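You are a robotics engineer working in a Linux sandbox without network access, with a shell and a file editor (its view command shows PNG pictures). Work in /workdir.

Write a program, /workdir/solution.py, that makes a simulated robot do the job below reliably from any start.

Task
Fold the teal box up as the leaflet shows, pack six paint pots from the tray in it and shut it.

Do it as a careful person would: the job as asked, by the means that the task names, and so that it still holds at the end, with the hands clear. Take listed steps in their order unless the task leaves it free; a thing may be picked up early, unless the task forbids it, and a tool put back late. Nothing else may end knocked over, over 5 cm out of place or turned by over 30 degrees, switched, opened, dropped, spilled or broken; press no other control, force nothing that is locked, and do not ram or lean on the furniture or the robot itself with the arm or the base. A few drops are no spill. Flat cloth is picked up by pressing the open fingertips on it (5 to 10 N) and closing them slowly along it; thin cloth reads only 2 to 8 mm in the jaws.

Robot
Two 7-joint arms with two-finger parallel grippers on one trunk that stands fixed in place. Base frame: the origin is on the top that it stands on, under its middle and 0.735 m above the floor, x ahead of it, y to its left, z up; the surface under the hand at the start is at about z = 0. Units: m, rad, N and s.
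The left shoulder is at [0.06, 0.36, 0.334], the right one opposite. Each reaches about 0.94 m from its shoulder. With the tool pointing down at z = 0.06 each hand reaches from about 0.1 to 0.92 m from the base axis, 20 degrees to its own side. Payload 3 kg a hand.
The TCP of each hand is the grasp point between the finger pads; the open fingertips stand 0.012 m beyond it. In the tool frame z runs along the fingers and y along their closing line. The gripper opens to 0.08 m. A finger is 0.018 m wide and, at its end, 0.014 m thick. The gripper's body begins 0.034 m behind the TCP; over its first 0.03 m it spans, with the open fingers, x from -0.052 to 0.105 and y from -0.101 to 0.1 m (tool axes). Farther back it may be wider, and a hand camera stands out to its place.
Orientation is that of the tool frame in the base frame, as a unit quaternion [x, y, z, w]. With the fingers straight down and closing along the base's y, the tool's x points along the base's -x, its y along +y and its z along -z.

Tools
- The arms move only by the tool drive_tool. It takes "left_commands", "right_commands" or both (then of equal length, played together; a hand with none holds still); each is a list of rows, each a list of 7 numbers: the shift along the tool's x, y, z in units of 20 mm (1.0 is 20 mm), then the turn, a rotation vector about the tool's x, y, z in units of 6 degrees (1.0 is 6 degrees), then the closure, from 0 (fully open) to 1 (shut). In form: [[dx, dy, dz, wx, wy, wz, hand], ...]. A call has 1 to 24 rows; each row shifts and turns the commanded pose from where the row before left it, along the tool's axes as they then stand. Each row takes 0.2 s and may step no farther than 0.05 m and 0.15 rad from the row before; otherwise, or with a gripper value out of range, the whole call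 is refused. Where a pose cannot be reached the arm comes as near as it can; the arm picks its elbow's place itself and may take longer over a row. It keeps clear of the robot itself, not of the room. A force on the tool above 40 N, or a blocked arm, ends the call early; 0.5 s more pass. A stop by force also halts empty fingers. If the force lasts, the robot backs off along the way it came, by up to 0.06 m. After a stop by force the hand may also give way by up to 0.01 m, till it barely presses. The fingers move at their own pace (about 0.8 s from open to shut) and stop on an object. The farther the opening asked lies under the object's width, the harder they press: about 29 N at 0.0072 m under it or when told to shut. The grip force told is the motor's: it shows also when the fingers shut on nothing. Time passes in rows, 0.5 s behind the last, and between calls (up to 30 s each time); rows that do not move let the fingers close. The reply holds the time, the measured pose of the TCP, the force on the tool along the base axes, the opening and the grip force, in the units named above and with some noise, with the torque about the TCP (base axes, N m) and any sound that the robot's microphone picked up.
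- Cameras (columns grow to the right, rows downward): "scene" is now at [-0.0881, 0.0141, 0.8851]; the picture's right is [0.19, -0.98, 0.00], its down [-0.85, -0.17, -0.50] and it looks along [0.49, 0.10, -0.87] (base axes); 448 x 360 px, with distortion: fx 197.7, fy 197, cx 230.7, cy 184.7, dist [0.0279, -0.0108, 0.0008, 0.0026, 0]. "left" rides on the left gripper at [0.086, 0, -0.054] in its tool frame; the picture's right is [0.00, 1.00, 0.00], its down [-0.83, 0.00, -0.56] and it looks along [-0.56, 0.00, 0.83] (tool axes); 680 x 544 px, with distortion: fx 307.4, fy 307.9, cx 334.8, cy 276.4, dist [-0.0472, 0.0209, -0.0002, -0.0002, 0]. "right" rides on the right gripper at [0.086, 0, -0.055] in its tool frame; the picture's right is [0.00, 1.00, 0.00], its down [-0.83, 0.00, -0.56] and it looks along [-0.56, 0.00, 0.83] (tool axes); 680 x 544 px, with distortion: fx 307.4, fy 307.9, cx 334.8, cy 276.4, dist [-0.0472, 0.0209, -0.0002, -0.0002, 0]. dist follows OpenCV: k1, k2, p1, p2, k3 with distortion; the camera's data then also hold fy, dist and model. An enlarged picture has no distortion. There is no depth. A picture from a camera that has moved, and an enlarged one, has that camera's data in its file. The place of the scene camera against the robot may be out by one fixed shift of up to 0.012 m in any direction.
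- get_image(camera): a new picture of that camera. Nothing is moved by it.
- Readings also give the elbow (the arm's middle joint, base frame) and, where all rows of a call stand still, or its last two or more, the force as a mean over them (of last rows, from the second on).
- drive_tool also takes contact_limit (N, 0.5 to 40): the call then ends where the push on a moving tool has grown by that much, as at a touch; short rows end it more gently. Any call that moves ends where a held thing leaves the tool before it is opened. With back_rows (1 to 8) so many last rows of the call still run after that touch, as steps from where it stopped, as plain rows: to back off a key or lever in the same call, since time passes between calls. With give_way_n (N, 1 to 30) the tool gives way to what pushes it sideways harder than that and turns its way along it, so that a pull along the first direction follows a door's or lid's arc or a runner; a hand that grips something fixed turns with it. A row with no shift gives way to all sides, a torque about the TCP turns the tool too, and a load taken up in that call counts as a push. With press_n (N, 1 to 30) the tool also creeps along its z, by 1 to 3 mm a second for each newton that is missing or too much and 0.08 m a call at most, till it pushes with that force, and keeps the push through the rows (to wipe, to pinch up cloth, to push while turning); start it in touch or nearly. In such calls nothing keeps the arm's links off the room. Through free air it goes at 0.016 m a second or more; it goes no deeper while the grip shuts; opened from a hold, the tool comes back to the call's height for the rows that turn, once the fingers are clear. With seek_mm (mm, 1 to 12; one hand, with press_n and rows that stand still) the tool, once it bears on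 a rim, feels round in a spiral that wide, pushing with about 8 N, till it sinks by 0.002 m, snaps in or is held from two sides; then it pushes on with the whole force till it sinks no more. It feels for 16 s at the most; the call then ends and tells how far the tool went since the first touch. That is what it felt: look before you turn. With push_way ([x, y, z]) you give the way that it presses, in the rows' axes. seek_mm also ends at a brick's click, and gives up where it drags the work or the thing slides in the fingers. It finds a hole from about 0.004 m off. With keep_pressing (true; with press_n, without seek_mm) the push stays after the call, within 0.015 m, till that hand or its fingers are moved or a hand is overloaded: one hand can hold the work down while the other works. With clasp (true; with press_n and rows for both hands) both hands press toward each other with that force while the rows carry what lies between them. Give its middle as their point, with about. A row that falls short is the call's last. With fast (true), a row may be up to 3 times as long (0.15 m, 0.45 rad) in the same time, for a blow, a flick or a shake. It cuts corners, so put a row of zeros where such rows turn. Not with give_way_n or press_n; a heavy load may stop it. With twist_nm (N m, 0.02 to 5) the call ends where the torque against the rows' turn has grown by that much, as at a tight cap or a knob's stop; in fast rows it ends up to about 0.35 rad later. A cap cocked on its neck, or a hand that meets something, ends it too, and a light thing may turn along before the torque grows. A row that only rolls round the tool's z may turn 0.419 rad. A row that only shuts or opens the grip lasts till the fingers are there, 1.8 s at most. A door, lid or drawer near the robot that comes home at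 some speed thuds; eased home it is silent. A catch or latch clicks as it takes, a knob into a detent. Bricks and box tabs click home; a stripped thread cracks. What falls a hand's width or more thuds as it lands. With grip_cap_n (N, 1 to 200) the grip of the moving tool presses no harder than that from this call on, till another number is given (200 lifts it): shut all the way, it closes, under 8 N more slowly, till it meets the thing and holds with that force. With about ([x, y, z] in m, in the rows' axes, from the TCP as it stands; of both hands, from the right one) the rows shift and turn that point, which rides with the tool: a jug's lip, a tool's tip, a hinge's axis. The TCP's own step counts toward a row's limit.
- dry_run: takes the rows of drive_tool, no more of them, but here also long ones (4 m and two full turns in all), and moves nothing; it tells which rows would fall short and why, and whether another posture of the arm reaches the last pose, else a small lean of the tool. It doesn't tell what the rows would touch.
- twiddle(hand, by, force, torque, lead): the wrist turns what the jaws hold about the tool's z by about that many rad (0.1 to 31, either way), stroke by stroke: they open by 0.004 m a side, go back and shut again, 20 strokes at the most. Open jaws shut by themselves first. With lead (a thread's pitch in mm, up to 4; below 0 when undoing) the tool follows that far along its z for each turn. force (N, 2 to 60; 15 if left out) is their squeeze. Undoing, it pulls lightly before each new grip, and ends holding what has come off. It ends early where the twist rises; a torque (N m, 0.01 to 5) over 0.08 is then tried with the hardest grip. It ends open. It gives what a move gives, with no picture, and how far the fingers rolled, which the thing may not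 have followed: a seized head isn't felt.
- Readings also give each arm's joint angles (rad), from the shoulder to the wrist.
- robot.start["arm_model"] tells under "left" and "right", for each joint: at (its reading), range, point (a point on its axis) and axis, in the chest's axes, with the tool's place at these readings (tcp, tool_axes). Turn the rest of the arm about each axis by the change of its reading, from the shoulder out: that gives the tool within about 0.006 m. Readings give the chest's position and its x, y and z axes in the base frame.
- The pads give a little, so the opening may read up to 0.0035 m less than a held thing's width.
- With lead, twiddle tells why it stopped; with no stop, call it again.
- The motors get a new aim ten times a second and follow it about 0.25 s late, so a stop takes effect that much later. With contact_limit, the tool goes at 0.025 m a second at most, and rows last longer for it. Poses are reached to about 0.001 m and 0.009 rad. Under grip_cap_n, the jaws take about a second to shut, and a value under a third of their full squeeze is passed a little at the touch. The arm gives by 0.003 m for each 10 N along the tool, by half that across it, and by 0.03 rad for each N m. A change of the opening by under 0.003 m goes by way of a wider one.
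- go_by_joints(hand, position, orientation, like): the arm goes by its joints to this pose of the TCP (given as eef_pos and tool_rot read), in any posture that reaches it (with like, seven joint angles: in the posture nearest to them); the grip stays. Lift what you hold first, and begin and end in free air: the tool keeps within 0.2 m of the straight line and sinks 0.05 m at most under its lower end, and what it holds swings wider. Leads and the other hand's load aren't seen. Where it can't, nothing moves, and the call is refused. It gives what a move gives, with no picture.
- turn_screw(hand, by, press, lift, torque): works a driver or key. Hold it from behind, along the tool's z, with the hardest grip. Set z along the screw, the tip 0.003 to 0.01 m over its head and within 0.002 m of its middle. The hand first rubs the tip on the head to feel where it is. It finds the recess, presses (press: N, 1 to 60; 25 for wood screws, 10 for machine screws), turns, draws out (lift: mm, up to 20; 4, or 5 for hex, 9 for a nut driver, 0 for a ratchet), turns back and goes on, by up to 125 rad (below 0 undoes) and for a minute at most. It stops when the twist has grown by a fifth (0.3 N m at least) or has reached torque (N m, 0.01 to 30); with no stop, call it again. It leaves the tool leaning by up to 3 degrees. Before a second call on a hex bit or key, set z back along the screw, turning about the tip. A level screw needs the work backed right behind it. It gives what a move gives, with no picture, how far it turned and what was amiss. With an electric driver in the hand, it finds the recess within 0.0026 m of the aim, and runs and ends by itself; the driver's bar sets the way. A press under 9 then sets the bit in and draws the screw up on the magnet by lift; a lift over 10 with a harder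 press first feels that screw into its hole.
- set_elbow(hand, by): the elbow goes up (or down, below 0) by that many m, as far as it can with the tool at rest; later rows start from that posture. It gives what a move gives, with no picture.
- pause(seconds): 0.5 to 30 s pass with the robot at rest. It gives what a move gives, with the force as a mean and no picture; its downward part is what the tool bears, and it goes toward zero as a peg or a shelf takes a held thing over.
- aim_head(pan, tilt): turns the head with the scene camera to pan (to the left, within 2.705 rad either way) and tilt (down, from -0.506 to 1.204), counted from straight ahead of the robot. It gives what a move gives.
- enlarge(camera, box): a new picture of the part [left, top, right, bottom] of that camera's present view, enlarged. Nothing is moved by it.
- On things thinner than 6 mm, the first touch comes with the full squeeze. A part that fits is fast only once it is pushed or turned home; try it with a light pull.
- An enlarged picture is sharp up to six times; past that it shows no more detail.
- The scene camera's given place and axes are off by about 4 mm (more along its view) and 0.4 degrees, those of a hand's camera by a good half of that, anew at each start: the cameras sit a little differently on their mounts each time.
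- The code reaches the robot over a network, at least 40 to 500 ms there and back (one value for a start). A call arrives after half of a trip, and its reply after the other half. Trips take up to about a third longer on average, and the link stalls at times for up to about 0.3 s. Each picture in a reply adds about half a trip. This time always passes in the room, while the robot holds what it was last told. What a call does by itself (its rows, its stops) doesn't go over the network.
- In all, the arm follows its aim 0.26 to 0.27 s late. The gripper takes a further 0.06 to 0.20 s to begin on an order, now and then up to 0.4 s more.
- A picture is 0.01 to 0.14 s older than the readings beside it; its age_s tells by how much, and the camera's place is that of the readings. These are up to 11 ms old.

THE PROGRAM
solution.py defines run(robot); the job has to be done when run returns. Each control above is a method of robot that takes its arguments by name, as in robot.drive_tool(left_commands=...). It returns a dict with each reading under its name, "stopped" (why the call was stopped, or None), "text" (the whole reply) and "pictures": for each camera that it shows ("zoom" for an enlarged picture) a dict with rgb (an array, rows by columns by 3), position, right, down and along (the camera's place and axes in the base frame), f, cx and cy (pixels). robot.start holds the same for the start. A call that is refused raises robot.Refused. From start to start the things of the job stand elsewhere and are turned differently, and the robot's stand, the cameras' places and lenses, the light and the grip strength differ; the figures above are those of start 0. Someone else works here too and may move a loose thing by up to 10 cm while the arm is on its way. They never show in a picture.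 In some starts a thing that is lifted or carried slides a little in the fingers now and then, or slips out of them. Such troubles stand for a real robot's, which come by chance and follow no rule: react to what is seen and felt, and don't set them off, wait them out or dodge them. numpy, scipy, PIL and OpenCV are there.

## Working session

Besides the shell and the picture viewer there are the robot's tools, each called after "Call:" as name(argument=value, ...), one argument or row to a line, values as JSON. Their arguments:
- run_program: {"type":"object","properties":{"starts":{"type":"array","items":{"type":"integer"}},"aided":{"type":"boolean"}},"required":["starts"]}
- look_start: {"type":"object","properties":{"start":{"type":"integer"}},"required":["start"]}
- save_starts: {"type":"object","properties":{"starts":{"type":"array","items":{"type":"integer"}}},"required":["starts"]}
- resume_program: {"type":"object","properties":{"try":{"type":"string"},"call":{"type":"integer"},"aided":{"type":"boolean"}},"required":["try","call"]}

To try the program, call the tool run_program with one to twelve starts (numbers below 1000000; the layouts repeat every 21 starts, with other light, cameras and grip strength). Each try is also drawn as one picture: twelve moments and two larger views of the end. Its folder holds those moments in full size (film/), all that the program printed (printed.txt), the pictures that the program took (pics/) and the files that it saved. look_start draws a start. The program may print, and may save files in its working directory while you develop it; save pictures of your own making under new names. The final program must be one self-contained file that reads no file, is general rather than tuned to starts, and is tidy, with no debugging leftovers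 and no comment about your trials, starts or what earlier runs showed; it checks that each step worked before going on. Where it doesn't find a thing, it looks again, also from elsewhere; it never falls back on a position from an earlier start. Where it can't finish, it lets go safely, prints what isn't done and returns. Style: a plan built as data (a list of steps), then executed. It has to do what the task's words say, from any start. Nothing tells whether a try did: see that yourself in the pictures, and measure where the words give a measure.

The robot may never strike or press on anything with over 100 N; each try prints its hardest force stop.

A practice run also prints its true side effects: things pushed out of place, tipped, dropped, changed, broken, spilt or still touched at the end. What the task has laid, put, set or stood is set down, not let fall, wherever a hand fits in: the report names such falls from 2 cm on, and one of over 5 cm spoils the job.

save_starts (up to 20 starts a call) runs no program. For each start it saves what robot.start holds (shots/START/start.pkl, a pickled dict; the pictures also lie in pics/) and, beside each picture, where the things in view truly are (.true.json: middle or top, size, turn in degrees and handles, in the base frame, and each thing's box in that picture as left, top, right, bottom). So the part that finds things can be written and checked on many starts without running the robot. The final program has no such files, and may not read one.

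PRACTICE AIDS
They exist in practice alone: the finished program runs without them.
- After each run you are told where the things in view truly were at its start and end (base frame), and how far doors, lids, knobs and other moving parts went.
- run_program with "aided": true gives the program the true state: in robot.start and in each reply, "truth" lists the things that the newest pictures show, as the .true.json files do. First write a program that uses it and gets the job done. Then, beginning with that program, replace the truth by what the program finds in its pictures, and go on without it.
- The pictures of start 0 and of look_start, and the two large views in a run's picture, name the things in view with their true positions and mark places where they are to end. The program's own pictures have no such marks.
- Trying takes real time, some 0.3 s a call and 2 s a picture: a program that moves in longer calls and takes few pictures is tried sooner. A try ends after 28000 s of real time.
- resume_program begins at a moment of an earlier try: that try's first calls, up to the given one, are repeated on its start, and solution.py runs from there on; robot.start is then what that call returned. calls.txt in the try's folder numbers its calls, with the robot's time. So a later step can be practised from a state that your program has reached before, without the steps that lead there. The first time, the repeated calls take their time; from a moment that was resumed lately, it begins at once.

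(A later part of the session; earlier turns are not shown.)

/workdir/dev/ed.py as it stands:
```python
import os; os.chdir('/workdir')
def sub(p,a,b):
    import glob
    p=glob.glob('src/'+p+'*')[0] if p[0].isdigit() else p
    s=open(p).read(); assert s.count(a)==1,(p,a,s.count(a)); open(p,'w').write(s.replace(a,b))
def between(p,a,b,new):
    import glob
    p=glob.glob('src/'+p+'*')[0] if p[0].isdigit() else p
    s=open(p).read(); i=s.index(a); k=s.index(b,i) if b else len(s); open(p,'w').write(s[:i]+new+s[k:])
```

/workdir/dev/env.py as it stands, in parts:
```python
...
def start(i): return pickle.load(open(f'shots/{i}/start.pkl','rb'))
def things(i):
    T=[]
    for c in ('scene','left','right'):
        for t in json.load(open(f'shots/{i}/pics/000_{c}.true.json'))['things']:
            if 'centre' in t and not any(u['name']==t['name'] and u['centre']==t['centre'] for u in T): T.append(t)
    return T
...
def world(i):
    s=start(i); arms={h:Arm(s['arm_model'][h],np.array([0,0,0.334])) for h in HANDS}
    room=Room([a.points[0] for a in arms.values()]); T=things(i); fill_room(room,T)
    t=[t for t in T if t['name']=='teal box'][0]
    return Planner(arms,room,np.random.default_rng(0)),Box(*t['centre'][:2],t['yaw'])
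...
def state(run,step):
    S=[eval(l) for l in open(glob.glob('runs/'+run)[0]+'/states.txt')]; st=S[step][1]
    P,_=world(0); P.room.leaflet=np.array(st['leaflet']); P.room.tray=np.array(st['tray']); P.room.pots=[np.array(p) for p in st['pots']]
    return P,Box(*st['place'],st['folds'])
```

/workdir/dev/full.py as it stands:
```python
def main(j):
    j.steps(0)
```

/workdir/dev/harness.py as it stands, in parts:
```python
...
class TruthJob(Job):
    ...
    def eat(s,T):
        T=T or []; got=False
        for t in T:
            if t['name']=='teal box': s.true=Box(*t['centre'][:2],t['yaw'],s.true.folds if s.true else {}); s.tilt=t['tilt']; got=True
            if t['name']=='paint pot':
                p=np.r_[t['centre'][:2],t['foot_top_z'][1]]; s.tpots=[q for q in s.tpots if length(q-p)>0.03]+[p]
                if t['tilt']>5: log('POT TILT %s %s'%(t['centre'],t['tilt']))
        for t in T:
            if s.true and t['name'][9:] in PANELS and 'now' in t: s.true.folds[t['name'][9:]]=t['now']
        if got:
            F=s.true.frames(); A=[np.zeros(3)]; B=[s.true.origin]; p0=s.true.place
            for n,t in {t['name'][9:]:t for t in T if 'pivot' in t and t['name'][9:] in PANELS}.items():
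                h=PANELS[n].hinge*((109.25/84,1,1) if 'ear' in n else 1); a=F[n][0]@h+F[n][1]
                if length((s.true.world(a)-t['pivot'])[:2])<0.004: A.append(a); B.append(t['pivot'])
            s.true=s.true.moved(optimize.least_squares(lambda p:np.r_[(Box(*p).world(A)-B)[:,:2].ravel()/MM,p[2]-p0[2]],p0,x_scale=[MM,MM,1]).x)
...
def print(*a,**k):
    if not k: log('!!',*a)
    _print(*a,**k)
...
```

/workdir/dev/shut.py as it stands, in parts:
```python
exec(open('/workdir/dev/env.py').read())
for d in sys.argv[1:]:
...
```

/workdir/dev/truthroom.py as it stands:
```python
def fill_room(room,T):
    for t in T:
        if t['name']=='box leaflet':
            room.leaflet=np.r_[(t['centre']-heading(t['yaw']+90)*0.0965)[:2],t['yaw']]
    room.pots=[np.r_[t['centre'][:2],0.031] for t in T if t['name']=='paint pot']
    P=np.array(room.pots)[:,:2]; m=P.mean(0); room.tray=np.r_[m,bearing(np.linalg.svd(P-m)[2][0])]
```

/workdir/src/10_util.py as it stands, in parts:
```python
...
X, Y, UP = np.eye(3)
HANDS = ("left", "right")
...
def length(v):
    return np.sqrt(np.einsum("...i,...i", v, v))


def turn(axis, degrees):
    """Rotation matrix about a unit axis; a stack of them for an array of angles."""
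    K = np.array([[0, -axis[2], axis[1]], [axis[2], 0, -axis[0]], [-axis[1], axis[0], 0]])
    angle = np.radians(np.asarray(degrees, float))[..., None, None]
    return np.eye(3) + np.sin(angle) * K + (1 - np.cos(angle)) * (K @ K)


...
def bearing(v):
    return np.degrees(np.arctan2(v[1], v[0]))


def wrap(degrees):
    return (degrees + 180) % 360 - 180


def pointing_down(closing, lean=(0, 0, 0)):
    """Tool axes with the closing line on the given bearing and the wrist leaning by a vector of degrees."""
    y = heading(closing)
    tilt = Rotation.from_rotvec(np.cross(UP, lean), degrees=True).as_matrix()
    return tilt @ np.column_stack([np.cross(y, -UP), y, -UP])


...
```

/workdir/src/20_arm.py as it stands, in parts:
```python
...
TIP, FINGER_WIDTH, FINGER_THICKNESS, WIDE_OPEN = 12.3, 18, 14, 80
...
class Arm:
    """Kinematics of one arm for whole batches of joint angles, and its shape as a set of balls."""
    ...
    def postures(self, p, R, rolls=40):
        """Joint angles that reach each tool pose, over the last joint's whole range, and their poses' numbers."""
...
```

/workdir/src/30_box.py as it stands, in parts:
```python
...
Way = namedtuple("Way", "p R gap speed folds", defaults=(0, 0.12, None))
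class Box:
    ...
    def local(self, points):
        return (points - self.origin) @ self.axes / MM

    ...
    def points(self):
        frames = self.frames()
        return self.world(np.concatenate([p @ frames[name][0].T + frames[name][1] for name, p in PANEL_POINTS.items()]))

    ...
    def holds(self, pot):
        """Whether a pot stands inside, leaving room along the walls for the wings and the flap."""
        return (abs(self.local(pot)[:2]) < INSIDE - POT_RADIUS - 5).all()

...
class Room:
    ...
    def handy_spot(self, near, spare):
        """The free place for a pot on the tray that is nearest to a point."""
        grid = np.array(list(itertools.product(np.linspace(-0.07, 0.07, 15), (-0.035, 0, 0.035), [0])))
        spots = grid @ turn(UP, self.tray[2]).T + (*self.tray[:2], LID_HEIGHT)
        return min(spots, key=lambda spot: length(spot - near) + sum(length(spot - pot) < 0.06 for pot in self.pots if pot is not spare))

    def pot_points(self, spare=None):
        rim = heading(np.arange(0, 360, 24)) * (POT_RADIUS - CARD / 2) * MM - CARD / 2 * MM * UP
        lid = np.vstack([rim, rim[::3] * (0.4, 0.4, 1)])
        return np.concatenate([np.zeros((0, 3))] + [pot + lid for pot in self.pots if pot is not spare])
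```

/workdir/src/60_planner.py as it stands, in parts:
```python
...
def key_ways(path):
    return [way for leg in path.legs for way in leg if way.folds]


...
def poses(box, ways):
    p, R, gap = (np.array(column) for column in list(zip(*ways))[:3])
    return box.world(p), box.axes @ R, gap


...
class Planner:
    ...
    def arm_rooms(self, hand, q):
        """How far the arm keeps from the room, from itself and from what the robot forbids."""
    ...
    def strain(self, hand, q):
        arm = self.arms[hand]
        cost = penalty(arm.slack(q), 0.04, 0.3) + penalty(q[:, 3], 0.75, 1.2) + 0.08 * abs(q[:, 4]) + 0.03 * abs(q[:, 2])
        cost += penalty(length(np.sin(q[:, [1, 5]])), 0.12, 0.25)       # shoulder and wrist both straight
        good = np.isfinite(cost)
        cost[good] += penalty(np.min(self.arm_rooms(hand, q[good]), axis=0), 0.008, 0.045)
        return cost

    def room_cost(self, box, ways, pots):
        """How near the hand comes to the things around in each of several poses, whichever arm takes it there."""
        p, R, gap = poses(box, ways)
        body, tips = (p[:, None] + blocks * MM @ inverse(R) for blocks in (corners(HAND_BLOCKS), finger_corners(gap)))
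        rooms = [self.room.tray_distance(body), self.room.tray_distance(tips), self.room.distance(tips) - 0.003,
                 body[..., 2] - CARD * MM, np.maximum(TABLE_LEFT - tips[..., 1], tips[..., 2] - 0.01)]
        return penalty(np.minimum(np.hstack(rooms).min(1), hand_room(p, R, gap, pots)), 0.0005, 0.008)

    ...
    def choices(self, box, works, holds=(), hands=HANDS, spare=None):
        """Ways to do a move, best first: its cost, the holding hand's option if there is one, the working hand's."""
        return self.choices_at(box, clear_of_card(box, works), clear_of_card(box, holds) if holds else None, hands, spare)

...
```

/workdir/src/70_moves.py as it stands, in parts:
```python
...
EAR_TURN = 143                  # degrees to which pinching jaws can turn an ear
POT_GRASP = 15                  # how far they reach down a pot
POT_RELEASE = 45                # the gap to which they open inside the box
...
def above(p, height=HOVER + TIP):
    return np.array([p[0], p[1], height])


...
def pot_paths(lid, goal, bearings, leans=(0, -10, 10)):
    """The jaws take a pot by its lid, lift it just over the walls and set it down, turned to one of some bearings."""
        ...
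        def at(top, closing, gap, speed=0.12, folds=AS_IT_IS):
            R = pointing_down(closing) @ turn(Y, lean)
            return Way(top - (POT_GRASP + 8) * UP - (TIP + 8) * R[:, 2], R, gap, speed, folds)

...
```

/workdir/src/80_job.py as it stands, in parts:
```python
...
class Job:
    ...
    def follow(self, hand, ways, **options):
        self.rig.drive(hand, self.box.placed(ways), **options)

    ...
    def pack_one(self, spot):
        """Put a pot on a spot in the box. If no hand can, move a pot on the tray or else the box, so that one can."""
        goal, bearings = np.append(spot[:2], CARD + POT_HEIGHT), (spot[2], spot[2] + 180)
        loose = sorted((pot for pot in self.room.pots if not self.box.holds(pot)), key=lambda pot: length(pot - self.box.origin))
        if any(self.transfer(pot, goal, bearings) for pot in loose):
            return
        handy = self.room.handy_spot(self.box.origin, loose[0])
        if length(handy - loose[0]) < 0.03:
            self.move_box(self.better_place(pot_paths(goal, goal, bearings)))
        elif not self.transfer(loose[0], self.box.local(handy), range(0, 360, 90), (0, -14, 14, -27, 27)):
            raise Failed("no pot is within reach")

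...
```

```bash
cd /workdir && python3 - <<'E'
exec(open('/workdir/dev/env.py').read())
P,b=state('092_start77',25)
pot=[p for p in P.room.pots if not b.holds(p)][0]; lid=b.local(pot)
for depth in (9,12,15):
  for lean in (-38,-32,-27,-20,20,27,32,38):
    res=[]
    for c in range(0,360,10):
        R=pointing_down(c)@turn(Y,lean); p=lid-(depth+8)*UP-(TIP+8)*R[:,2]
        rc=P.room_cost(b,[Way(p,R,56)],np.zeros((0,3)))[0]
        for h in HANDS:
            q,_=P.arms[h].postures(b.world(p)[None],(b.axes@R)[None])
            if len(q):
                s=P.strain(h,q); k=s.argmin()
                if np.isfinite(s[k]): res.append((round(s[k]+rc,2),h[0],c,round(rc,1),np.round(np.array(P.arm_rooms(h,q[k:k+1]))[[0,3],0]*1e3).tolist()))
    if res: print(depth,lean,[str(r).replace('np.float64','') for r in sorted(res)[:2]],len(res))
# pots nearest to the right shoulder axis / the head's post in all layouts
for i in range(20):
    T=[np.array(t['centre']) for t in things(i) if t['name']=='paint pot']; s=start(i); a=Arm(s['arm_model']['right'],np.array([0,0,0.334])).points[0]
    print(i,int(1e3*min(length((t-a)[:2]) for t in T)),int(1e3*min(length(t[:2]) for t in T)),end=' | ')
E
```

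```text
9 -38 ["((inf), 'l', 0, (inf), [41.0, 16.0])", "((inf), 'l', 10, (inf), [27.0, 8.0])"] 7
9 -32 ["((1.85), 'r', 290, (0.3), [15.0, 409.0])", "((1.95), 'r', 280, (0.3), [9.0, 417.0])"] 10
9 -27 ["((0.94), 'l', 330, (0.2), [37.0, 13.0])", "((0.94), 'l', 340, (0.2), [29.0, 13.0])"] 14
9 -20 ["((0.65), 'r', 330, (0.0), [26.0, 393.0])", "((0.67), 'r', 340, (0.0), [26.0, 381.0])"] 8
9 27 ["((1.52), 'r', 100, (0.2), [9.0, 417.0])"] 1
9 32 ["((1.94), 'r', 100, (0.3), [9.0, 417.0])"] 1
12 -38 ["((inf), 'l', 0, (inf), [41.0, 16.0])", "((inf), 'l', 10, (inf), [27.0, 8.0])"] 7
12 -32 ["((2.5), 'r', 290, (0.9), [13.0, 409.0])", "((inf), 'l', 0, (inf), [33.0, 9.0])"] 8
12 -27 ["((1.41), 'l', 330, (0.6), [37.0, 13.0])", "((1.41), 'l', 340, (0.6), [29.0, 13.0])"] 14
12 -20 ["((0.96), 'r', 330, (0.4), [26.0, 393.0])", "((0.98), 'r', 340, (0.4), [26.0, 381.0])"] 8
12 27 ["((1.99), 'r', 100, (0.6), [9.0, 417.0])"] 1
15 -38 ["((inf), 'l', 0, (inf), [41.0, 16.0])", "((inf), 'l', 10, (inf), [27.0, 8.0])"] 7
15 -32 ["((inf), 'l', 0, (inf), [33.0, 9.0])", "((inf), 'l', 310, (inf), [31.0, 8.0])"] 10
15 -27 ["((inf), 'l', 320, (inf), [37.0, 8.0])", "((inf), 'l', 330, (inf), [37.0, 13.0])"] 13
15 -20 ["((inf), 'r', 0, (inf), [17.0, 368.0])", "((inf), 'r', 290, (inf), [14.0, 413.0])"] 8
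0 205 182 | 1 192 142 | 2 201 179 | 3 185 177 | 4 217 137 | 5 233 134 | 6 141 163 | 7 172 196 | 8 200 176 | 9 193 169 | 10 175 160 | 11 165 180 | 12 170 130 | 13 202 154 | 14 124 147 | 15 173 138 | 16 265 133 | 17 187 171 | 18 171 195 | 19 223 171 | 
```

```bash
cd /workdir && python3 - <<'E'
exec(open('/workdir/dev/ed.py').read())
sub('70','top - (POT_GRASP + 8) * UP','top - (POT_GRASP + 8 - abs(lean) / 5) * UP')
sub('70','# how far they reach down a pot','# how far they reach down a pot, when upright')
sub('80','(0, -14, 14, -27, 27)','(0, -12, 12, -20, 20, -27, 27)')
E
python3 - <<'E'
exec(open('/workdir/dev/env.py').read())
P,b=state('092_start77',25)
pot=[p for p in P.room.pots if not b.holds(p)][0]; handy=P.room.handy_spot(b.origin,pot)
for lean in (12,20,27):
    W=pot_paths(b.local(pot),b.local(handy),range(0,360,90),(lean,-lean))
    C=list(P.choices(b,W,spare=pot))
    print(lean,[(o.hand[0],round(c,2),np.round(np.min(P.arm_rooms(o.hand,o.q),axis=1),3)) for c,o in C[:2]])
E
cat dev/mockall.sh; cat dev/all.py
```

```text
12 []
20 []
27 [('l', np.float64(2.63), array([0.024, 0.296, 0.17 , 0.013])), ('l', np.float64(2.77), array([0.037, 0.298, 0.174, 0.008]))]
#!/bin/bash
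cd /workdir; mkdir -p my/mock; export OMP_NUM_THREADS=1 OPENBLAS_NUM_THREADS=1
echo "$@" | tr ' ' '\n' | xargs -P 2 -I{} sh -c 'python3 dev/mock.py dev/full.py {} > my/mock/{}.txt 2>&1'
def main(j): j.quiet=True; j.steps(0)
```

```bash
cd /workdir && python3 - <<'E'
exec(open('/workdir/dev/env.py').read())
P,b=state('092_start77',25)
pot=[p for p in P.room.pots if not b.holds(p)][0]; handy=P.room.handy_spot(b.origin,pot); lid=b.local(pot)
for z in (31,55,70,95):
    R=pointing_down(330)@turn(Y,-20); p=above(lid,z)-(11+8)*UP-(TIP+8)*R[:,2]
    q,_=P.arms['right'].postures(b.world(p)[None],(b.axes@R)[None]); s=P.strain('right',q); k=s.argmin(); print(z,s[k],q[k],np.array(P.arm_rooms('right',q[k:k+1]))[:,0])
POT_CARRY=70
for lean in (12,20,27):
    W=pot_paths(b.local(pot),b.local(handy),range(0,360,45),(lean,-lean))
    C=list(P.choices(b,W,spare=pot))
    print(lean,[(o.hand[0],round(c,2),np.round(np.min(P.arm_rooms(o.hand,o.q),axis=1),3)) for c,o in C[:3]])
E
```

```text
31 0.5979009565004593 [ 0.711  0.488  0.513  2.751  2.622 -0.351  0.702] [0.026 0.083 0.025 0.393]
55 0.8255525078414242 [ 1.548  0.407 -0.593  2.778 -2.647 -0.421 -0.573] [0.026 0.073 0.025 0.393]
70 0.9961115547961022 [ 0.513  0.365  0.686  2.782  2.746 -0.454  0.56 ] [0.026 0.064 0.03  0.393]
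95 1.4766931120223652 [ 1.821  0.285 -0.842  2.802 -2.769 -0.533 -0.431] [0.026 0.051 0.03  0.393]
12 []
20 []
27 [('l', np.float64(2.49), array([0.025, 0.229, 0.093, 0.013])), ('l', np.float64(2.61), array([0.035, 0.23 , 0.094, 0.008]))]
```

```bash
cd /workdir && python3 - <<'E'
exec(open('/workdir/dev/env.py').read())
P,b=state('092_start77',25)
pot=[p for p in P.room.pots if not b.holds(p)][0]; handy=P.room.handy_spot(b.origin,pot); lid=b.local(pot); print(handy)
W=pot_paths(lid,b.local(handy),(0,),(-20,)); W=[w for w in W if abs(wrap(bearing(w.legs[0][0].R[:,1])-340))<1 and w.legs[0][0].gap==60]
for w in W[:1]:
    K=key_ways(w); p,R,g=poses(b,K); A=P.arms['right']; q,_=A.postures(p[:1],R[:1]); s=P.strain('right',q); q=q[np.argsort(s)[:2]]
    for t in range(len(K)):
        q=A.follow(q,np.repeat(p[t:t+1],len(q),0),np.repeat(R[t:t+1],len(q),0)); print(t,P.strain('right',q),q[0],P.room_cost(b,[K[t]],P.room.pot_points(pot)),np.array(P.arm_rooms('right',q[:1]))[:,0])
E
```

```text
[ 0.172 -0.1    0.031]
0 [1.462 1.506] [ 0.445  0.28   0.822  2.8    2.782 -0.531  0.419] [0.] [0.026 0.051 0.03  0.381]
1 [0.921 0.98 ] [ 0.749  0.496  0.58   2.776  2.475 -0.372  0.783] [0.225] [0.026 0.082 0.017 0.381]
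2 [inf inf] [ 0.383  0.298  0.895  2.805  2.74  -0.538  0.473] [0.] [0.026 0.049 0.029 0.381]
3 [inf inf] [ 0.463  0.398  0.864  2.66   2.638 -0.643  0.485] [0.] [0.066 0.094 0.076 0.331]
4 [inf inf] [ 0.525  0.502  0.84   2.503  2.549 -0.754  0.452] [0.] [0.052 0.141 0.125 0.282]
5 [inf inf] [ 0.575  0.605  0.823  2.343  2.473 -0.864  0.388] [0.] [0.036 0.188 0.173 0.236]
6 [inf inf] [ 0.698  0.749  0.692  2.31   2.337 -0.774  0.507] [0.225] [0.011 0.218 0.167 0.236]
```

```bash
cd /workdir; ls; wc -l src/*; cat src/80_job.py
```

```text
dev
mocks
my
pics
runs
shots
solution.py
src
start0
    65 src/10_util.py
   153 src/20_arm.py
   207 src/30_box.py
   274 src/40_vision.py
   133 src/50_rig.py
   263 src/60_planner.py
   365 src/70_moves.py
   487 src/80_job.py
    41 src/90_plan.py
  1988 total


# ---------------------------------------------------------------- the job

HOLD_FORCE, DRAG_FORCE, LIGHT_FORCE, BRACE_FORCE = 25, 15, 15, 12
TRIES = 7
ARM_STIFFNESS = 2400                    # N/m
PRIED = 14                              # degrees from which a finger gets behind a panel
STEEP = 42                              # degrees from which the front ears slide down the front wall
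HEAD = {"pan": 0.3, "tilt": 1.1}
SEARCH = {"leaflet": ((0.5, 0.1, -90), (0.22, 0.35, 45)),       # the middle and the spread of the places searched
          "tray": ((0.3, 0.05, 0), (0.3, 0.45, 90)), "box": ((0.25, 0.1, -40), (0.3, 0.35, 180))}
NEARBY = 0.11, 0.11, 40
FLAT_AREA, BASE_AREA = ((-66, -170), (66, 258)), ((-50, 0), (50, 55))


class Job:
    def __init__(self, robot):
        self.rig = Rig(robot)
        chest = np.array(robot.start["chest position"])
        self.arms = {hand: Arm(robot.start["arm_model"][hand], chest) for hand in HANDS}
        self.room = Room([arm.points[0] for arm in self.arms.values()])
        self.rng = np.random.default_rng(0)
        self.planner = Planner(self.arms, self.room, self.rng)
        self.eyes, self.overview = Eyes(self.rng), None
        self.box = Box(*SEARCH["box"][0])
        self.holding, self.hover = None, None       # the hand that holds the card down, and the height it came from
        self.way_back = []                          # to where a pot in the jaws was taken
        self.headroom = dict.fromkeys(HANDS, 0.31)  # how high each hand has to rise to be clear of everything
        self.begun, self.guesses = (), []           # the latest options, and states in which a failed step may leave the box

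    def attempt(self, step):
        """Do a step; where it goes wrong, step back, look at everything anew and try again."""
        self.planner.shunned, self.guesses = [], []
        for tries in range(TRIES):
            try:
                if tries:
                    self.survey()
                getattr(self, step.action)(*step.args)
                return True
            except (Failed, self.rig.robot.Refused) as trouble:
                print(f"Trying to {step.title}: {trouble}")
                self.planner.shunned += self.begun[-1:]
        return False

    # ------------------------------------------------------------ getting the arms about

    def withdraw(self):
        """Let go of whatever the hands hold, a pot where it was taken, and bring both out of the way."""
        for hand in sorted(HANDS, key=lambda hand: hand == self.holding):
            if self.way_back and self.rig.squeezes(hand):
                self.rig.lift(hand, self.way_back[0].p[2])
                self.rig.drive(hand, self.way_back[:1])
                self.rig.drive(hand, self.way_back[1:], contact_limit=5)
                self.rig.grip(hand, self.rig.opening(hand) + 12)
            elif CARD / 2 < self.rig.opening(hand) < 38:
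                self.rig.grip(hand, min(4 * self.rig.opening(hand) + 12, 70))
            self.rig.lift(hand, self.headroom[hand])
        self.holding, self.way_back, self.headroom = None, [], dict.fromkeys(HANDS, 0.16)
        if not self.travel([(hand, self.planner.parked[hand], 0) for hand in HANDS]):
            raise Failed("the arms find no way back")

    def obstacles(self):
        return np.vstack([self.room.pot_points(), self.box.raised_points()])

    def routes(self, legs, direct):
        """Routes for a series of (hand, joints, gap), one arm moving at a time; None if one of them is blocked."""
        q, found = {hand: self.rig.joints(hand) for hand in HANDS}, []
        for hand, goal, gap in legs:
            if length(goal - q[hand]) < 0.02:
                continue
            route = self.planner.route(hand, q[hand], goal, q[OTHER[hand]], self.obstacles(),
                                       max(gap, self.rig.gap[hand]), direct)
            if route is None:
                return None
            found += [(hand, via) for via in route]
            q[hand] = goal
        return found

    def travel(self, legs):
        """Bring one arm or both to their postures, with the other out of the way first if need be."""
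        asides = [[]] + [[(hand, self.planner.parked[hand], 0)] for hand in HANDS if not self.holding]
        refusals = 0
        for aside, order in itertools.product([[]] + asides, itertools.permutations(legs)):
            moves = self.routes(aside + list(order), direct=not refusals) if refusals < 3 else None
            if moves is not None:
                if all(self.rig.swing(hand, self.arms[hand], q) for hand, q in moves):
                    return True
                refusals += 1
        return False

    def begin(self, *options):
        legs = [(option.hand, option.q[0], option.path.legs[0][0].gap) for option in options]
        self.begun, idle = options, OTHER[options[0].hand]
        if len(options) == 1 and self.planner.berth(options[0], self.rig.joints(idle)) < 0.04:
            legs.insert(0, (idle, self.planner.parked[idle], 0))
        plans = {option.hand: self.box.placed(key_ways(option.path)) for option in options}
        if not (self.travel(legs) and self.rig.reaches(plans)):
            return False
        for option in options:
            gap = option.path.legs[0][0].gap
            if gap != self.rig.gap[option.hand]:
                self.rig.grip(option.hand, gap)
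        return True

    def let_go(self):
        if self.holding:
            hand, self.holding = self.holding, None
            self.rig.lift(hand, self.hover)

    def better_place(self, works, holds=()):
        place = self.planner.easiest_place(self.box, works, holds)
        if place is None:
            raise Failed("the arms reach it nowhere")
        return place

    def take_up(self, works, holds=(), force=HOLD_FORCE):
        """Have one hand hold the card and the other stand at the start of a path. Gives that hand and the path's legs."""
        for _, *options in self.planner.choices(self.box, works, holds):
            if self.begin(*options):
                self.check_unmoved()
                if holds:
                    down = options[0].path.legs[0]
                    self.holding, self.hover = options[0].hand, down[0].p[2] * MM
                    self.follow(self.holding, down, rest=1)
                    self.rig.press(self.holding, force)
                return options[-1].hand, options[-1].path.legs
        return None

    def ready(self, works, holds, force=HOLD_FORCE):
        """Take up a move, with the box moved first if the arms cannot do it where it lies."""
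        for attempt in range(3):
            if attempt:
                self.move_box(self.better_place(works, holds))
            taken = self.take_up(works, holds, force)
            if taken:
                return taken
        raise Failed("it is out of the arms' reach")

    def follow(self, hand, ways, **options):
        self.rig.drive(hand, self.box.placed(ways), **options)

    def check_pinch(self, hand):
        if not CARD / 2 < self.rig.opening(hand) < 4 * CARD:
            raise Failed("the jaws do not hold the card")

    def check_fold(self, name, expected, least):
        self.let_go()
        self.box.folds[name] = expected
        self.look(name)
        if self.box.folds[name] < least:
            raise Failed(f"the {name} stands at only {self.box.folds[name]:.0f} degrees")

    # ------------------------------------------------------------ looking

    def view(self, camera, around=None):
        """A new view from a camera. The scene camera's can be enlarged around some points."""
        if around is None:
            picture = self.rig.robot.get_image(camera=camera)["pictures"][camera]
        else:
            picture = self.rig.robot.enlarge(camera=camera, box=self.overview.frame(around))["pictures"]["zoom"]
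        joints, gaps = ({hand: read(hand) for hand in HANDS} for read in (self.rig.joints, self.rig.opening))
        return View(camera, picture, self.eyes.mounts, self.planner.hiders(joints, gaps, camera))

    def views(self, *clouds):
        """Each set of points from the scene camera, and all from the hands that are near them."""
        near = [hand for hand in HANDS if length(np.vstack(clouds) - self.rig.pose(hand)[0]).min() < 0.26]
        return [self.view("scene", cloud) for cloud in clouds] + [self.view(hand) for hand in near]

    def hover_over(self, spot, hand, closing):
        choices = self.planner.choices(self.box, view_paths(self.box.local(spot), closing), hands=[hand])
        return any(self.begin(option) for _, option in choices)

    def vantages(self, *clouds):
        """Views of some sets of points: as the arms stand, then with them out of the way, then with a hand above."""
        yield self.views(*clouds)
        self.withdraw()
        yield self.views(*clouds)
        for closing, cloud, hand in itertools.product((90, 270), clouds, HANDS):
            if self.hover_over(cloud.mean(0), hand, closing):
                yield self.views(*clouds)

    def survey(self):
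        self.withdraw()
        self.rig.take(self.rig.robot.aim_head(**HEAD))
        self.overview = self.view("scene")
        for name in PLATES:
            place, seen, _ = self.eyes.find_plate(name, self.overview, *SEARCH[name])
            if seen < 0.25:
                raise Failed(f"the {name} cannot be made out")
            setattr(self.room, name, place)
        self.box = self.best_fit([self.view("scene", TABLE_CORNERS)], SEARCH["box"][1]).sighting.box
        self.look()
        if self.box.swing < 90:
            self.look_at_pots(anew=True)

    def calibrate(self, *closings):
        """Views of the blank from several sides show how each camera really sits on its mount."""
        for hand, closing in itertools.product(HANDS, closings):
            if self.hover_over(self.box.world(50 * Y), hand, closing):
                self.look()
        self.survey()

    def best_fit(self, views, spread, folds=()):
        fits = [self.eyes.find_box(self.box.folded(guess), views, spread, [*folds, *guess]) for guess in [{}] + self.guesses]
        return max(fits, key=lambda fit: fit.sighting.score)

    def believe(self, fit, *folds):
        if fit.sure(folds):
            self.box = fit.sighting.box
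            self.eyes.learn(fit)
        return fit.sure(folds)

    def look(self, *folds):
        """Measure where the box lies, and for certain how some of its folds stand."""
        for views in self.vantages(self.box.points()):
            if self.believe(self.best_fit(views, NEARBY, folds), *folds):
                return
        raise Failed("the box cannot be made out")

    def see_pots(self, views, believed):
        """The pots in some views, and those believed to stand elsewhere. False if they do not add up."""
        lids = [(length(lid - view.position) ** 2 / view.position[2], lid) for view in views for lid in find_lids(view)]
        lids = [lid for _, lid in sorted(lids, key=lambda pair: pair[0]) if self.room.leaflet_distance(lid) > 0]
        for pots in (distinct(lids), distinct(lids + believed)):
            if len(pots) == POTS:
                self.room.pots = pots
                return True
        return False

    def look_at_pots(self, anew=False):
        tray = SQUARE * 0.2 + self.room.tray * (1, 1, 0)
        seen = []
        for views in self.vantages(tray, self.box.world(SQUARE * 120)):
            seen += views
            if self.see_pots(seen, [] if anew else self.room.pots):
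                return
        raise Failed("not all pots are to be seen standing")

    def check_unmoved(self):
        """As far as can be seen from here, nothing has been moved while the arms were on their way."""
        planned, self.overview = self.box, self.view("scene")
        fit = self.eyes.find_box(planned, self.views(planned.points()), NEARBY)
        self.believe(fit)
        if fit.sighting.box.gone(planned) > 0.015 and fit.doubt < 0.005 or fit.sighting.score < -10:
            raise Failed("the box is not where it was")
        for name in PLATES:
            _, there, here = self.eyes.find_plate(name, self.overview, getattr(self.room, name), NEARBY)
            if there > max(here + 0.15, 0.25):
                raise Failed(f"the {name} is not where it was")

    # ------------------------------------------------------------ moving the box

    def bring(self, *place):
        self.move_box(self.room.settle(self.box.moved(place)))

    def move_box(self, goal):
        for _ in range(16):
            if self.box.gone(self.box.moved(goal)) < 0.015:
                return
            boxes = [self.box.moved(place) for place in self.room.slide(self.box, goal)]
            if not any(move(boxes[:count]) for count in (None, 7, 4, 2) for move in (self.carry, self.drag)):
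                raise Failed("neither hand can move the box")
            self.look()
        raise Failed("the box does not follow the hand")

    def drag(self, boxes):
        gone = np.cumsum([a.gone(b) for a, b in zip(boxes, boxes[1:])])
        boxes = boxes[:2 + np.searchsorted(gone, 0.9 * gone[-1] / np.ceil(gone[-1] / 0.17))]
        taken = self.take_up(drag_paths(boxes, self.rng))
        if taken:
            hand, (down, along, leave) = taken
            self.follow(hand, down, rest=1)
            self.rig.press(hand, DRAG_FORCE)
            self.follow(hand, along, may_stop=True, press_n=DRAG_FORCE, push_way=self.rig.downward(hand))
            self.box = min(boxes, key=lambda box: length(box.world(down[-1].p) - self.rig.pose(hand)[0]))
            self.rig.lift(hand, leave[0].p[2] * MM)
        return taken

    def carry(self, boxes):
        paths = carry_paths(boxes)
        taken = paths and self.take_up(paths)
        if taken:
            self.lead(taken[0], *taken[1])
            self.room.pots = [boxes[-1].world(self.box.local(pot)) if self.box.holds(pot) else pot for pot in self.room.pots]
            self.box = boxes[-1]
        return taken

    def lead(self, hand, down, along, leave):
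        """Pinch the card, take it along some ways and let it go."""
        self.follow(hand, down)
        self.rig.grip(hand, 0)
        self.check_pinch(hand)
        self.follow(hand, along, rest=1)
        self.check_pinch(hand)
        self.rig.grip(hand, leave[0].gap)
        self.follow(hand, leave)

    # ------------------------------------------------------------ folding

    def skim(self, hand, way):
        """Go down to just over the table in ever smaller steps, by what the arm reads and feels."""
        height = way.p[2] * MM
        for _ in range(7):
            z = self.rig.pose(hand)[0][2]
            if self.rig.force(hand)[2] > 1.8:
                height = max(height, z + 0.5 * MM)
            if -0.2 * MM < z - height < 0.5 * MM:
                break
            self.rig.shift(hand, 0.8 * (height - z) * UP, way.speed, rest=3)
        if self.rig.force(hand)[2] > 3:
            raise Failed("the fingertip came down on something")

    def pry(self, name, area, least=PRIED):
        holds = hold_paths(area, [{name: 35}, {name: 65}], self.rng)
        hand, (down, low, bite, lift, leave) = self.ready(pry_paths(name), holds)
        self.follow(hand, down, rest=3)
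        self.skim(hand, *low)
        self.follow(hand, bite, rest=2)
        self.follow(hand, lift + leave)
        self.check_fold(name, spring_back(55), least)

    def fold_up(self, name, to, pry_area, sweep_area):
        if self.box.folds[name] > spring_back(to) - 6:
            return
        if self.box.folds[name] < PRIED:
            self.pry(name, pry_area)
        holds = hold_paths(sweep_area, [{name: a} for a in np.linspace(self.box.folds[name], to, 6)], self.rng)
        hand, (down, fold, back, leave) = self.ready(sweep_paths(self.box, name, to), holds)
        self.follow(hand, down + fold, rest=2)
        self.follow(hand, back + leave)
        self.check_fold(name, spring_back(to), spring_back(to) - 10)

    def turn_ear(self, name):
        holds = hold_paths(FLAT_AREA, [{name: a} for a in range(0, 151, 30)], self.rng)
        hand, legs = self.ready(ear_paths(self.box, name), holds)
        self.lead(hand, *legs)
        self.check_fold(name, spring_back(EAR_TURN), 55)

    def raise_front(self):
        if self.box.folds["wall top"] + self.box.folds["inner wall"] > 70:
            return self.fold_up("front wall", 92, BASE_AREA, BASE_AREA)
        if sum(self.box.folds[name] for name in LATCHED) < PRIED - 3:
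            self.pry("inner wall", ((-40, -40), (40, 120)), PRIED - 5)
        for dip in (0, 10, 16):
            if self.box.folds["front wall"] < STEEP:
                holds = hold_paths(BASE_AREA, [rolled(91, 10, 58)], self.rng)
                hand, (down, push, leave) = self.ready(front_paths(dip), holds)
                self.follow(hand, down + push, rest=2)
                self.follow(hand, leave)
                self.box.folds["inner wall"] = spring_back(65)
                self.check_fold("front wall", spring_back(91), PRIED)

    def latch(self):
        if self.box.folds["front wall"] < STEEP - 4:
            self.raise_front()
        if self.box.folds["front wall"] < 85 or "click" not in self.rig.heard:
            self.roll_in()
        self.box, self.eyes.locked = self.box.folded(LATCHED), list(LATCHED)

    def roll_in(self):
        self.guesses = [LATCHED, rolled(48, 36, 72), rolled(45, 60, 40), rolled(5, 90, 25)]
        hand, (down, over, leave) = self.ready(roll_paths(), brace_paths(self.box), BRACE_FORCE)
        self.rig.heard = ""
        self.follow(hand, down + over[:-1])
        self.follow(hand, over[-1:], rest=5, may_stop=True)
        latched = self.rig.opening(hand) > 2 * CARD and any(self.seat_tabs(hand) for _ in range(5))
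        self.rig.grip(hand, 36 if latched else 70)
        self.rig.lift(hand, leave[0].p[2] * MM)
        if not latched:
            raise Failed("the tabs did not click into their slots")
        self.guesses = []
        self.box.folds.update(LATCHED)
        self.check_fold("front wall", 90, 85)

    def seat_tabs(self, hand):
        """The jaws squeeze the tabs over their slots and go slack, while the palm presses the wall down. True at a click."""
        inward = self.box.axes[:, 1]
        self.rig.bear(hand, (30, 30), None, (26 - self.rig.opening(hand)) / 2 * MM * inward)
        for _ in range(3):
            miss = PALM_CLEAR * MM - self.rig.pose(hand)[0][2]
            if abs(miss) > 1.5 * MM:
                self.rig.bear(hand, (30, 30), None, miss * UP)
        self.rig.bear(hand, (0, 0), None, -8 * MM * inward)
        self.let_go()                       # braced sides lean in under the wall's top and would block it
        for *gaps, newtons in SEATING:
            if "click" not in self.rig.heard:
                ease = np.clip((self.rig.force(hand) @ inward - 1) / ARM_STIFFNESS, -3 * MM, 3 * MM)
                self.rig.bear(hand, gaps, newtons, ease * inward)
        self.rig.bear(hand, (17, 17), 2)
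        return "click" in self.rig.heard

    def clamp_ear(self, name):
        hand, (down, fold, leave) = self.ready(clamp_paths(self.box, name), rim_paths())
        self.follow(hand, down + fold, rest=3)
        self.follow(hand, leave)
        self.check_fold(name, spring_back(170), 80)

    def raise_lid(self):
        if self.box.folds["back wall"] > 12:
            return
        hand, legs = self.ready(raise_paths(self.box), rim_paths(), LIGHT_FORCE)
        self.lead(hand, *legs)
        self.check_fold("back wall", 22, 12)

    # ------------------------------------------------------------ packing and shutting

    def pack(self, count):
        """Put pots into the box until so many are seen in it."""
        for _ in range(2 * POTS):
            self.look_at_pots(anew=count == POTS)
            packed = [self.box.local(pot) for pot in self.room.pots if self.box.holds(pot)]
            if len(packed) >= count:
                return
            self.pack_one(next_spot(packed, self.rng))
            self.look()
        raise Failed("the pots do not stay in the box")

    def pack_one(self, spot):
        """Put a pot on a spot in the box. If no hand can, move a pot on the tray or else the box, so that one can."""
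        goal, bearings = np.append(spot[:2], CARD + POT_HEIGHT), (spot[2], spot[2] + 180)
        loose = sorted((pot for pot in self.room.pots if not self.box.holds(pot)), key=lambda pot: length(pot - self.box.origin))
        if any(self.transfer(pot, goal, bearings) for pot in loose):
            return
        handy = self.room.handy_spot(self.box.origin, loose[0])
        if length(handy - loose[0]) < 0.03:
            self.move_box(self.better_place(pot_paths(goal, goal, bearings)))
        elif not self.transfer(loose[0], self.box.local(handy), range(0, 360, 90), (0, -12, 12, -20, 20, -27, 27)):
            raise Failed("no pot is within reach")

    def transfer(self, pot, goal, *manner):
        choices = self.planner.choices(self.box, pot_paths(self.box.local(pot), goal, *manner), spare=pot)
        option = next((option for _, option in choices if self.begin(option)), None)
        if not option:
            return False
        hand, (down, across, settle, leave) = option.hand, option.path.legs
        down = self.box.placed(down + across[:1])
        self.check_unmoved()
        others = [other for other in self.room.pots if other is not pot]
        seen = self.see_pots([self.view(hand)], others)
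        shift = min((other - pot for other in self.room.pots), key=length)
        if not seen or length(shift) > 0.012:
            raise Failed("a pot is not where it was")
        hover, low, lifted = (way._replace(p=way.p + shift) for way in down)
        self.rig.drive(hand, [hover, low], rest=1)
        self.way_back = [way._replace(gap=0) for way in (lifted, low)]
        self.rig.grip(hand, 0)
        for ways in ([lifted], self.box.placed(across[1:-1])):
            self.check_pot(hand)
            self.rig.drive(hand, [way._replace(gap=0) for way in ways])
        self.check_pot(hand)
        self.check_unmoved()
        self.follow(hand, [across[-1]._replace(gap=0)])
        self.follow(hand, [settle[0]._replace(gap=0)], contact_limit=5)
        self.rig.grip(hand, POT_RELEASE)
        self.way_back = []
        self.follow(hand, leave)
        self.room.pots = others
        return True

    def check_pot(self, hand):
        if abs(self.rig.opening(hand) - 2 * POT_RADIUS) > 6:
            raise Failed("the jaws do not hold the pot")

    def shut(self):
        if self.box.swing < SHUT:
            self.push_lid()
        self.withdraw()
        self.look("lid")
        if self.box.swing < SHUT:
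            raise Failed(f"the lid stands {180 - self.box.swing:.0f} degrees open")

    def push_lid(self):
        holds = steady_paths(self.rng) if self.box.swing < TUCKED else ()
        hand, (down, over, tuck, shut, _) = self.ready(shut_paths(self.box), holds, BRACE_FORCE)
        self.guesses = [{"back wall": 32, "lid": angle, "lid flap": 55} for angle in (5, 25, 45)]
        self.guesses += [lid_folds(swing, 90) for swing in (168, 180)]
        self.headroom[hand] = 0.29
        self.follow(hand, down + over)
        for way in tuck:
            self.follow(hand, [way])
        if self.holding:
            self.holding = None
            self.rig.shift(OTHER[hand], 0.012 * UP)
            self.rig.shift(OTHER[hand], -0.04 * self.rig.aim[OTHER[hand]][1][:, 2])
        self.follow(hand, shut, rest=1)
        self.box.folds.update(lid_folds(180, 90))
```

```bash
cd /workdir; cat src/90_plan.py; cat dev/mk.py
```

```text
# ---------------------------------------------------------------- the plan

Step = namedtuple("Step", "title action args", defaults=((),))

PLAN = [
    Step("find the box, the pots and the leaflet", "survey"),
    Step("measure the blank from close by", "calibrate", (90, 270)),
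    Step("bring the blank within reach of both hands", "bring", (0.30, 0.19, -15)),
    Step("measure the blank from several sides", "calibrate", (0, 90, 180, 270)),
    Step("fold up the left side", "fold_up", ("left side", 142, ((-55, -35), (30, 35)), ((-20, -62), (65, 62)))),
    Step("fold up the right side", "fold_up", ("right side", 142, ((-30, -35), (55, 35)), ((-60, -62), (20, 62)))),
    Step("turn in the left front ear", "turn_ear", ("left front ear",)),
    Step("turn in the right front ear", "turn_ear", ("right front ear",)),
    Step("bring the back ears and the front within reach", "bring", (0.355, 0.20, -2)),
    Step("turn in the left back ear", "turn_ear", ("left back ear",)),
    Step("turn in the right back ear", "turn_ear", ("right back ear",)),
    Step("raise the front wall", "raise_front"),
    Step("roll the inner wall over the ears and click its tabs in", "latch"),
    Step("bring the lid within reach", "bring", (0.225, 0.095, -42)),
    Step("fold up the right wing", "fold_up", ("right lid wing", 170, *[((-60, 150), (20, 250))] * 2)),
    Step("fold up the left wing", "fold_up", ("left lid wing", 170, *[((-20, 150), (60, 250))] * 2)),
    Step("fold up the flap", "fold_up", ("lid flap", 115, *[((-45, 135), (45, 225))] * 2)),
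    Step("bring the box between the arms", "bring", (0.37, 0.12, -2)),
    Step("crease the left back ear", "clamp_ear", ("left back ear",)),
    Step("crease the right back ear", "clamp_ear", ("right back ear",)),
    Step("raise the back wall", "raise_lid"),
    *(Step(f"pack pot {count}", "pack", (count,)) for count in range(1, POTS + 1)),
    Step("shut the lid and see that it stays so with the hands away", "shut"),
]


def run(robot):
    job = Job(robot)
    for index, step in enumerate(PLAN):
        if not job.attempt(step):
            job.attempt(Step("let go", "withdraw"))
            print("Not done:", "; ".join(step.title for step in PLAN[index:]))
            return
    print("The box is folded, packed and shut.")
# usage: mk.py exp.py [run call]...
import sys,glob,pickle,os
os.chdir('/workdir')
s=''.join(open(f).read() for f in sorted(glob.glob('src/*.py')))
states=[]
for run,n0 in zip(sys.argv[2::2],sys.argv[3::2]):
    d=glob.glob('runs/'+run)[0]; n0=int(n0); S=dict(eval(l) for l in open(d+'/states.txt')); fh=open(d+'/rec.pkl','rb')
    while 1:
        try: n,name,kw,r=pickle.load(fh)
        except EOFError: break
        if n>n0: break
        if isinstance(r,dict) and 'left_eef_pos' in r: t=r['time']
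    states.append((t+3,n0,S[min(S,key=lambda k:abs(k-n0))])); print(run,n0,t)
s+='\nMODEL=%r\nSTATES=%r\nSTATE=None\nN0=0\n'%(pickle.load(open('shots/0/start.pkl','rb'))['arm_model'],states)
s+=open('dev/truthroom.py').read()+open('dev/harness.py').read()+open(sys.argv[1]).read()
compile(s,'solution','exec'); open('solution.py','w').write(s)
```

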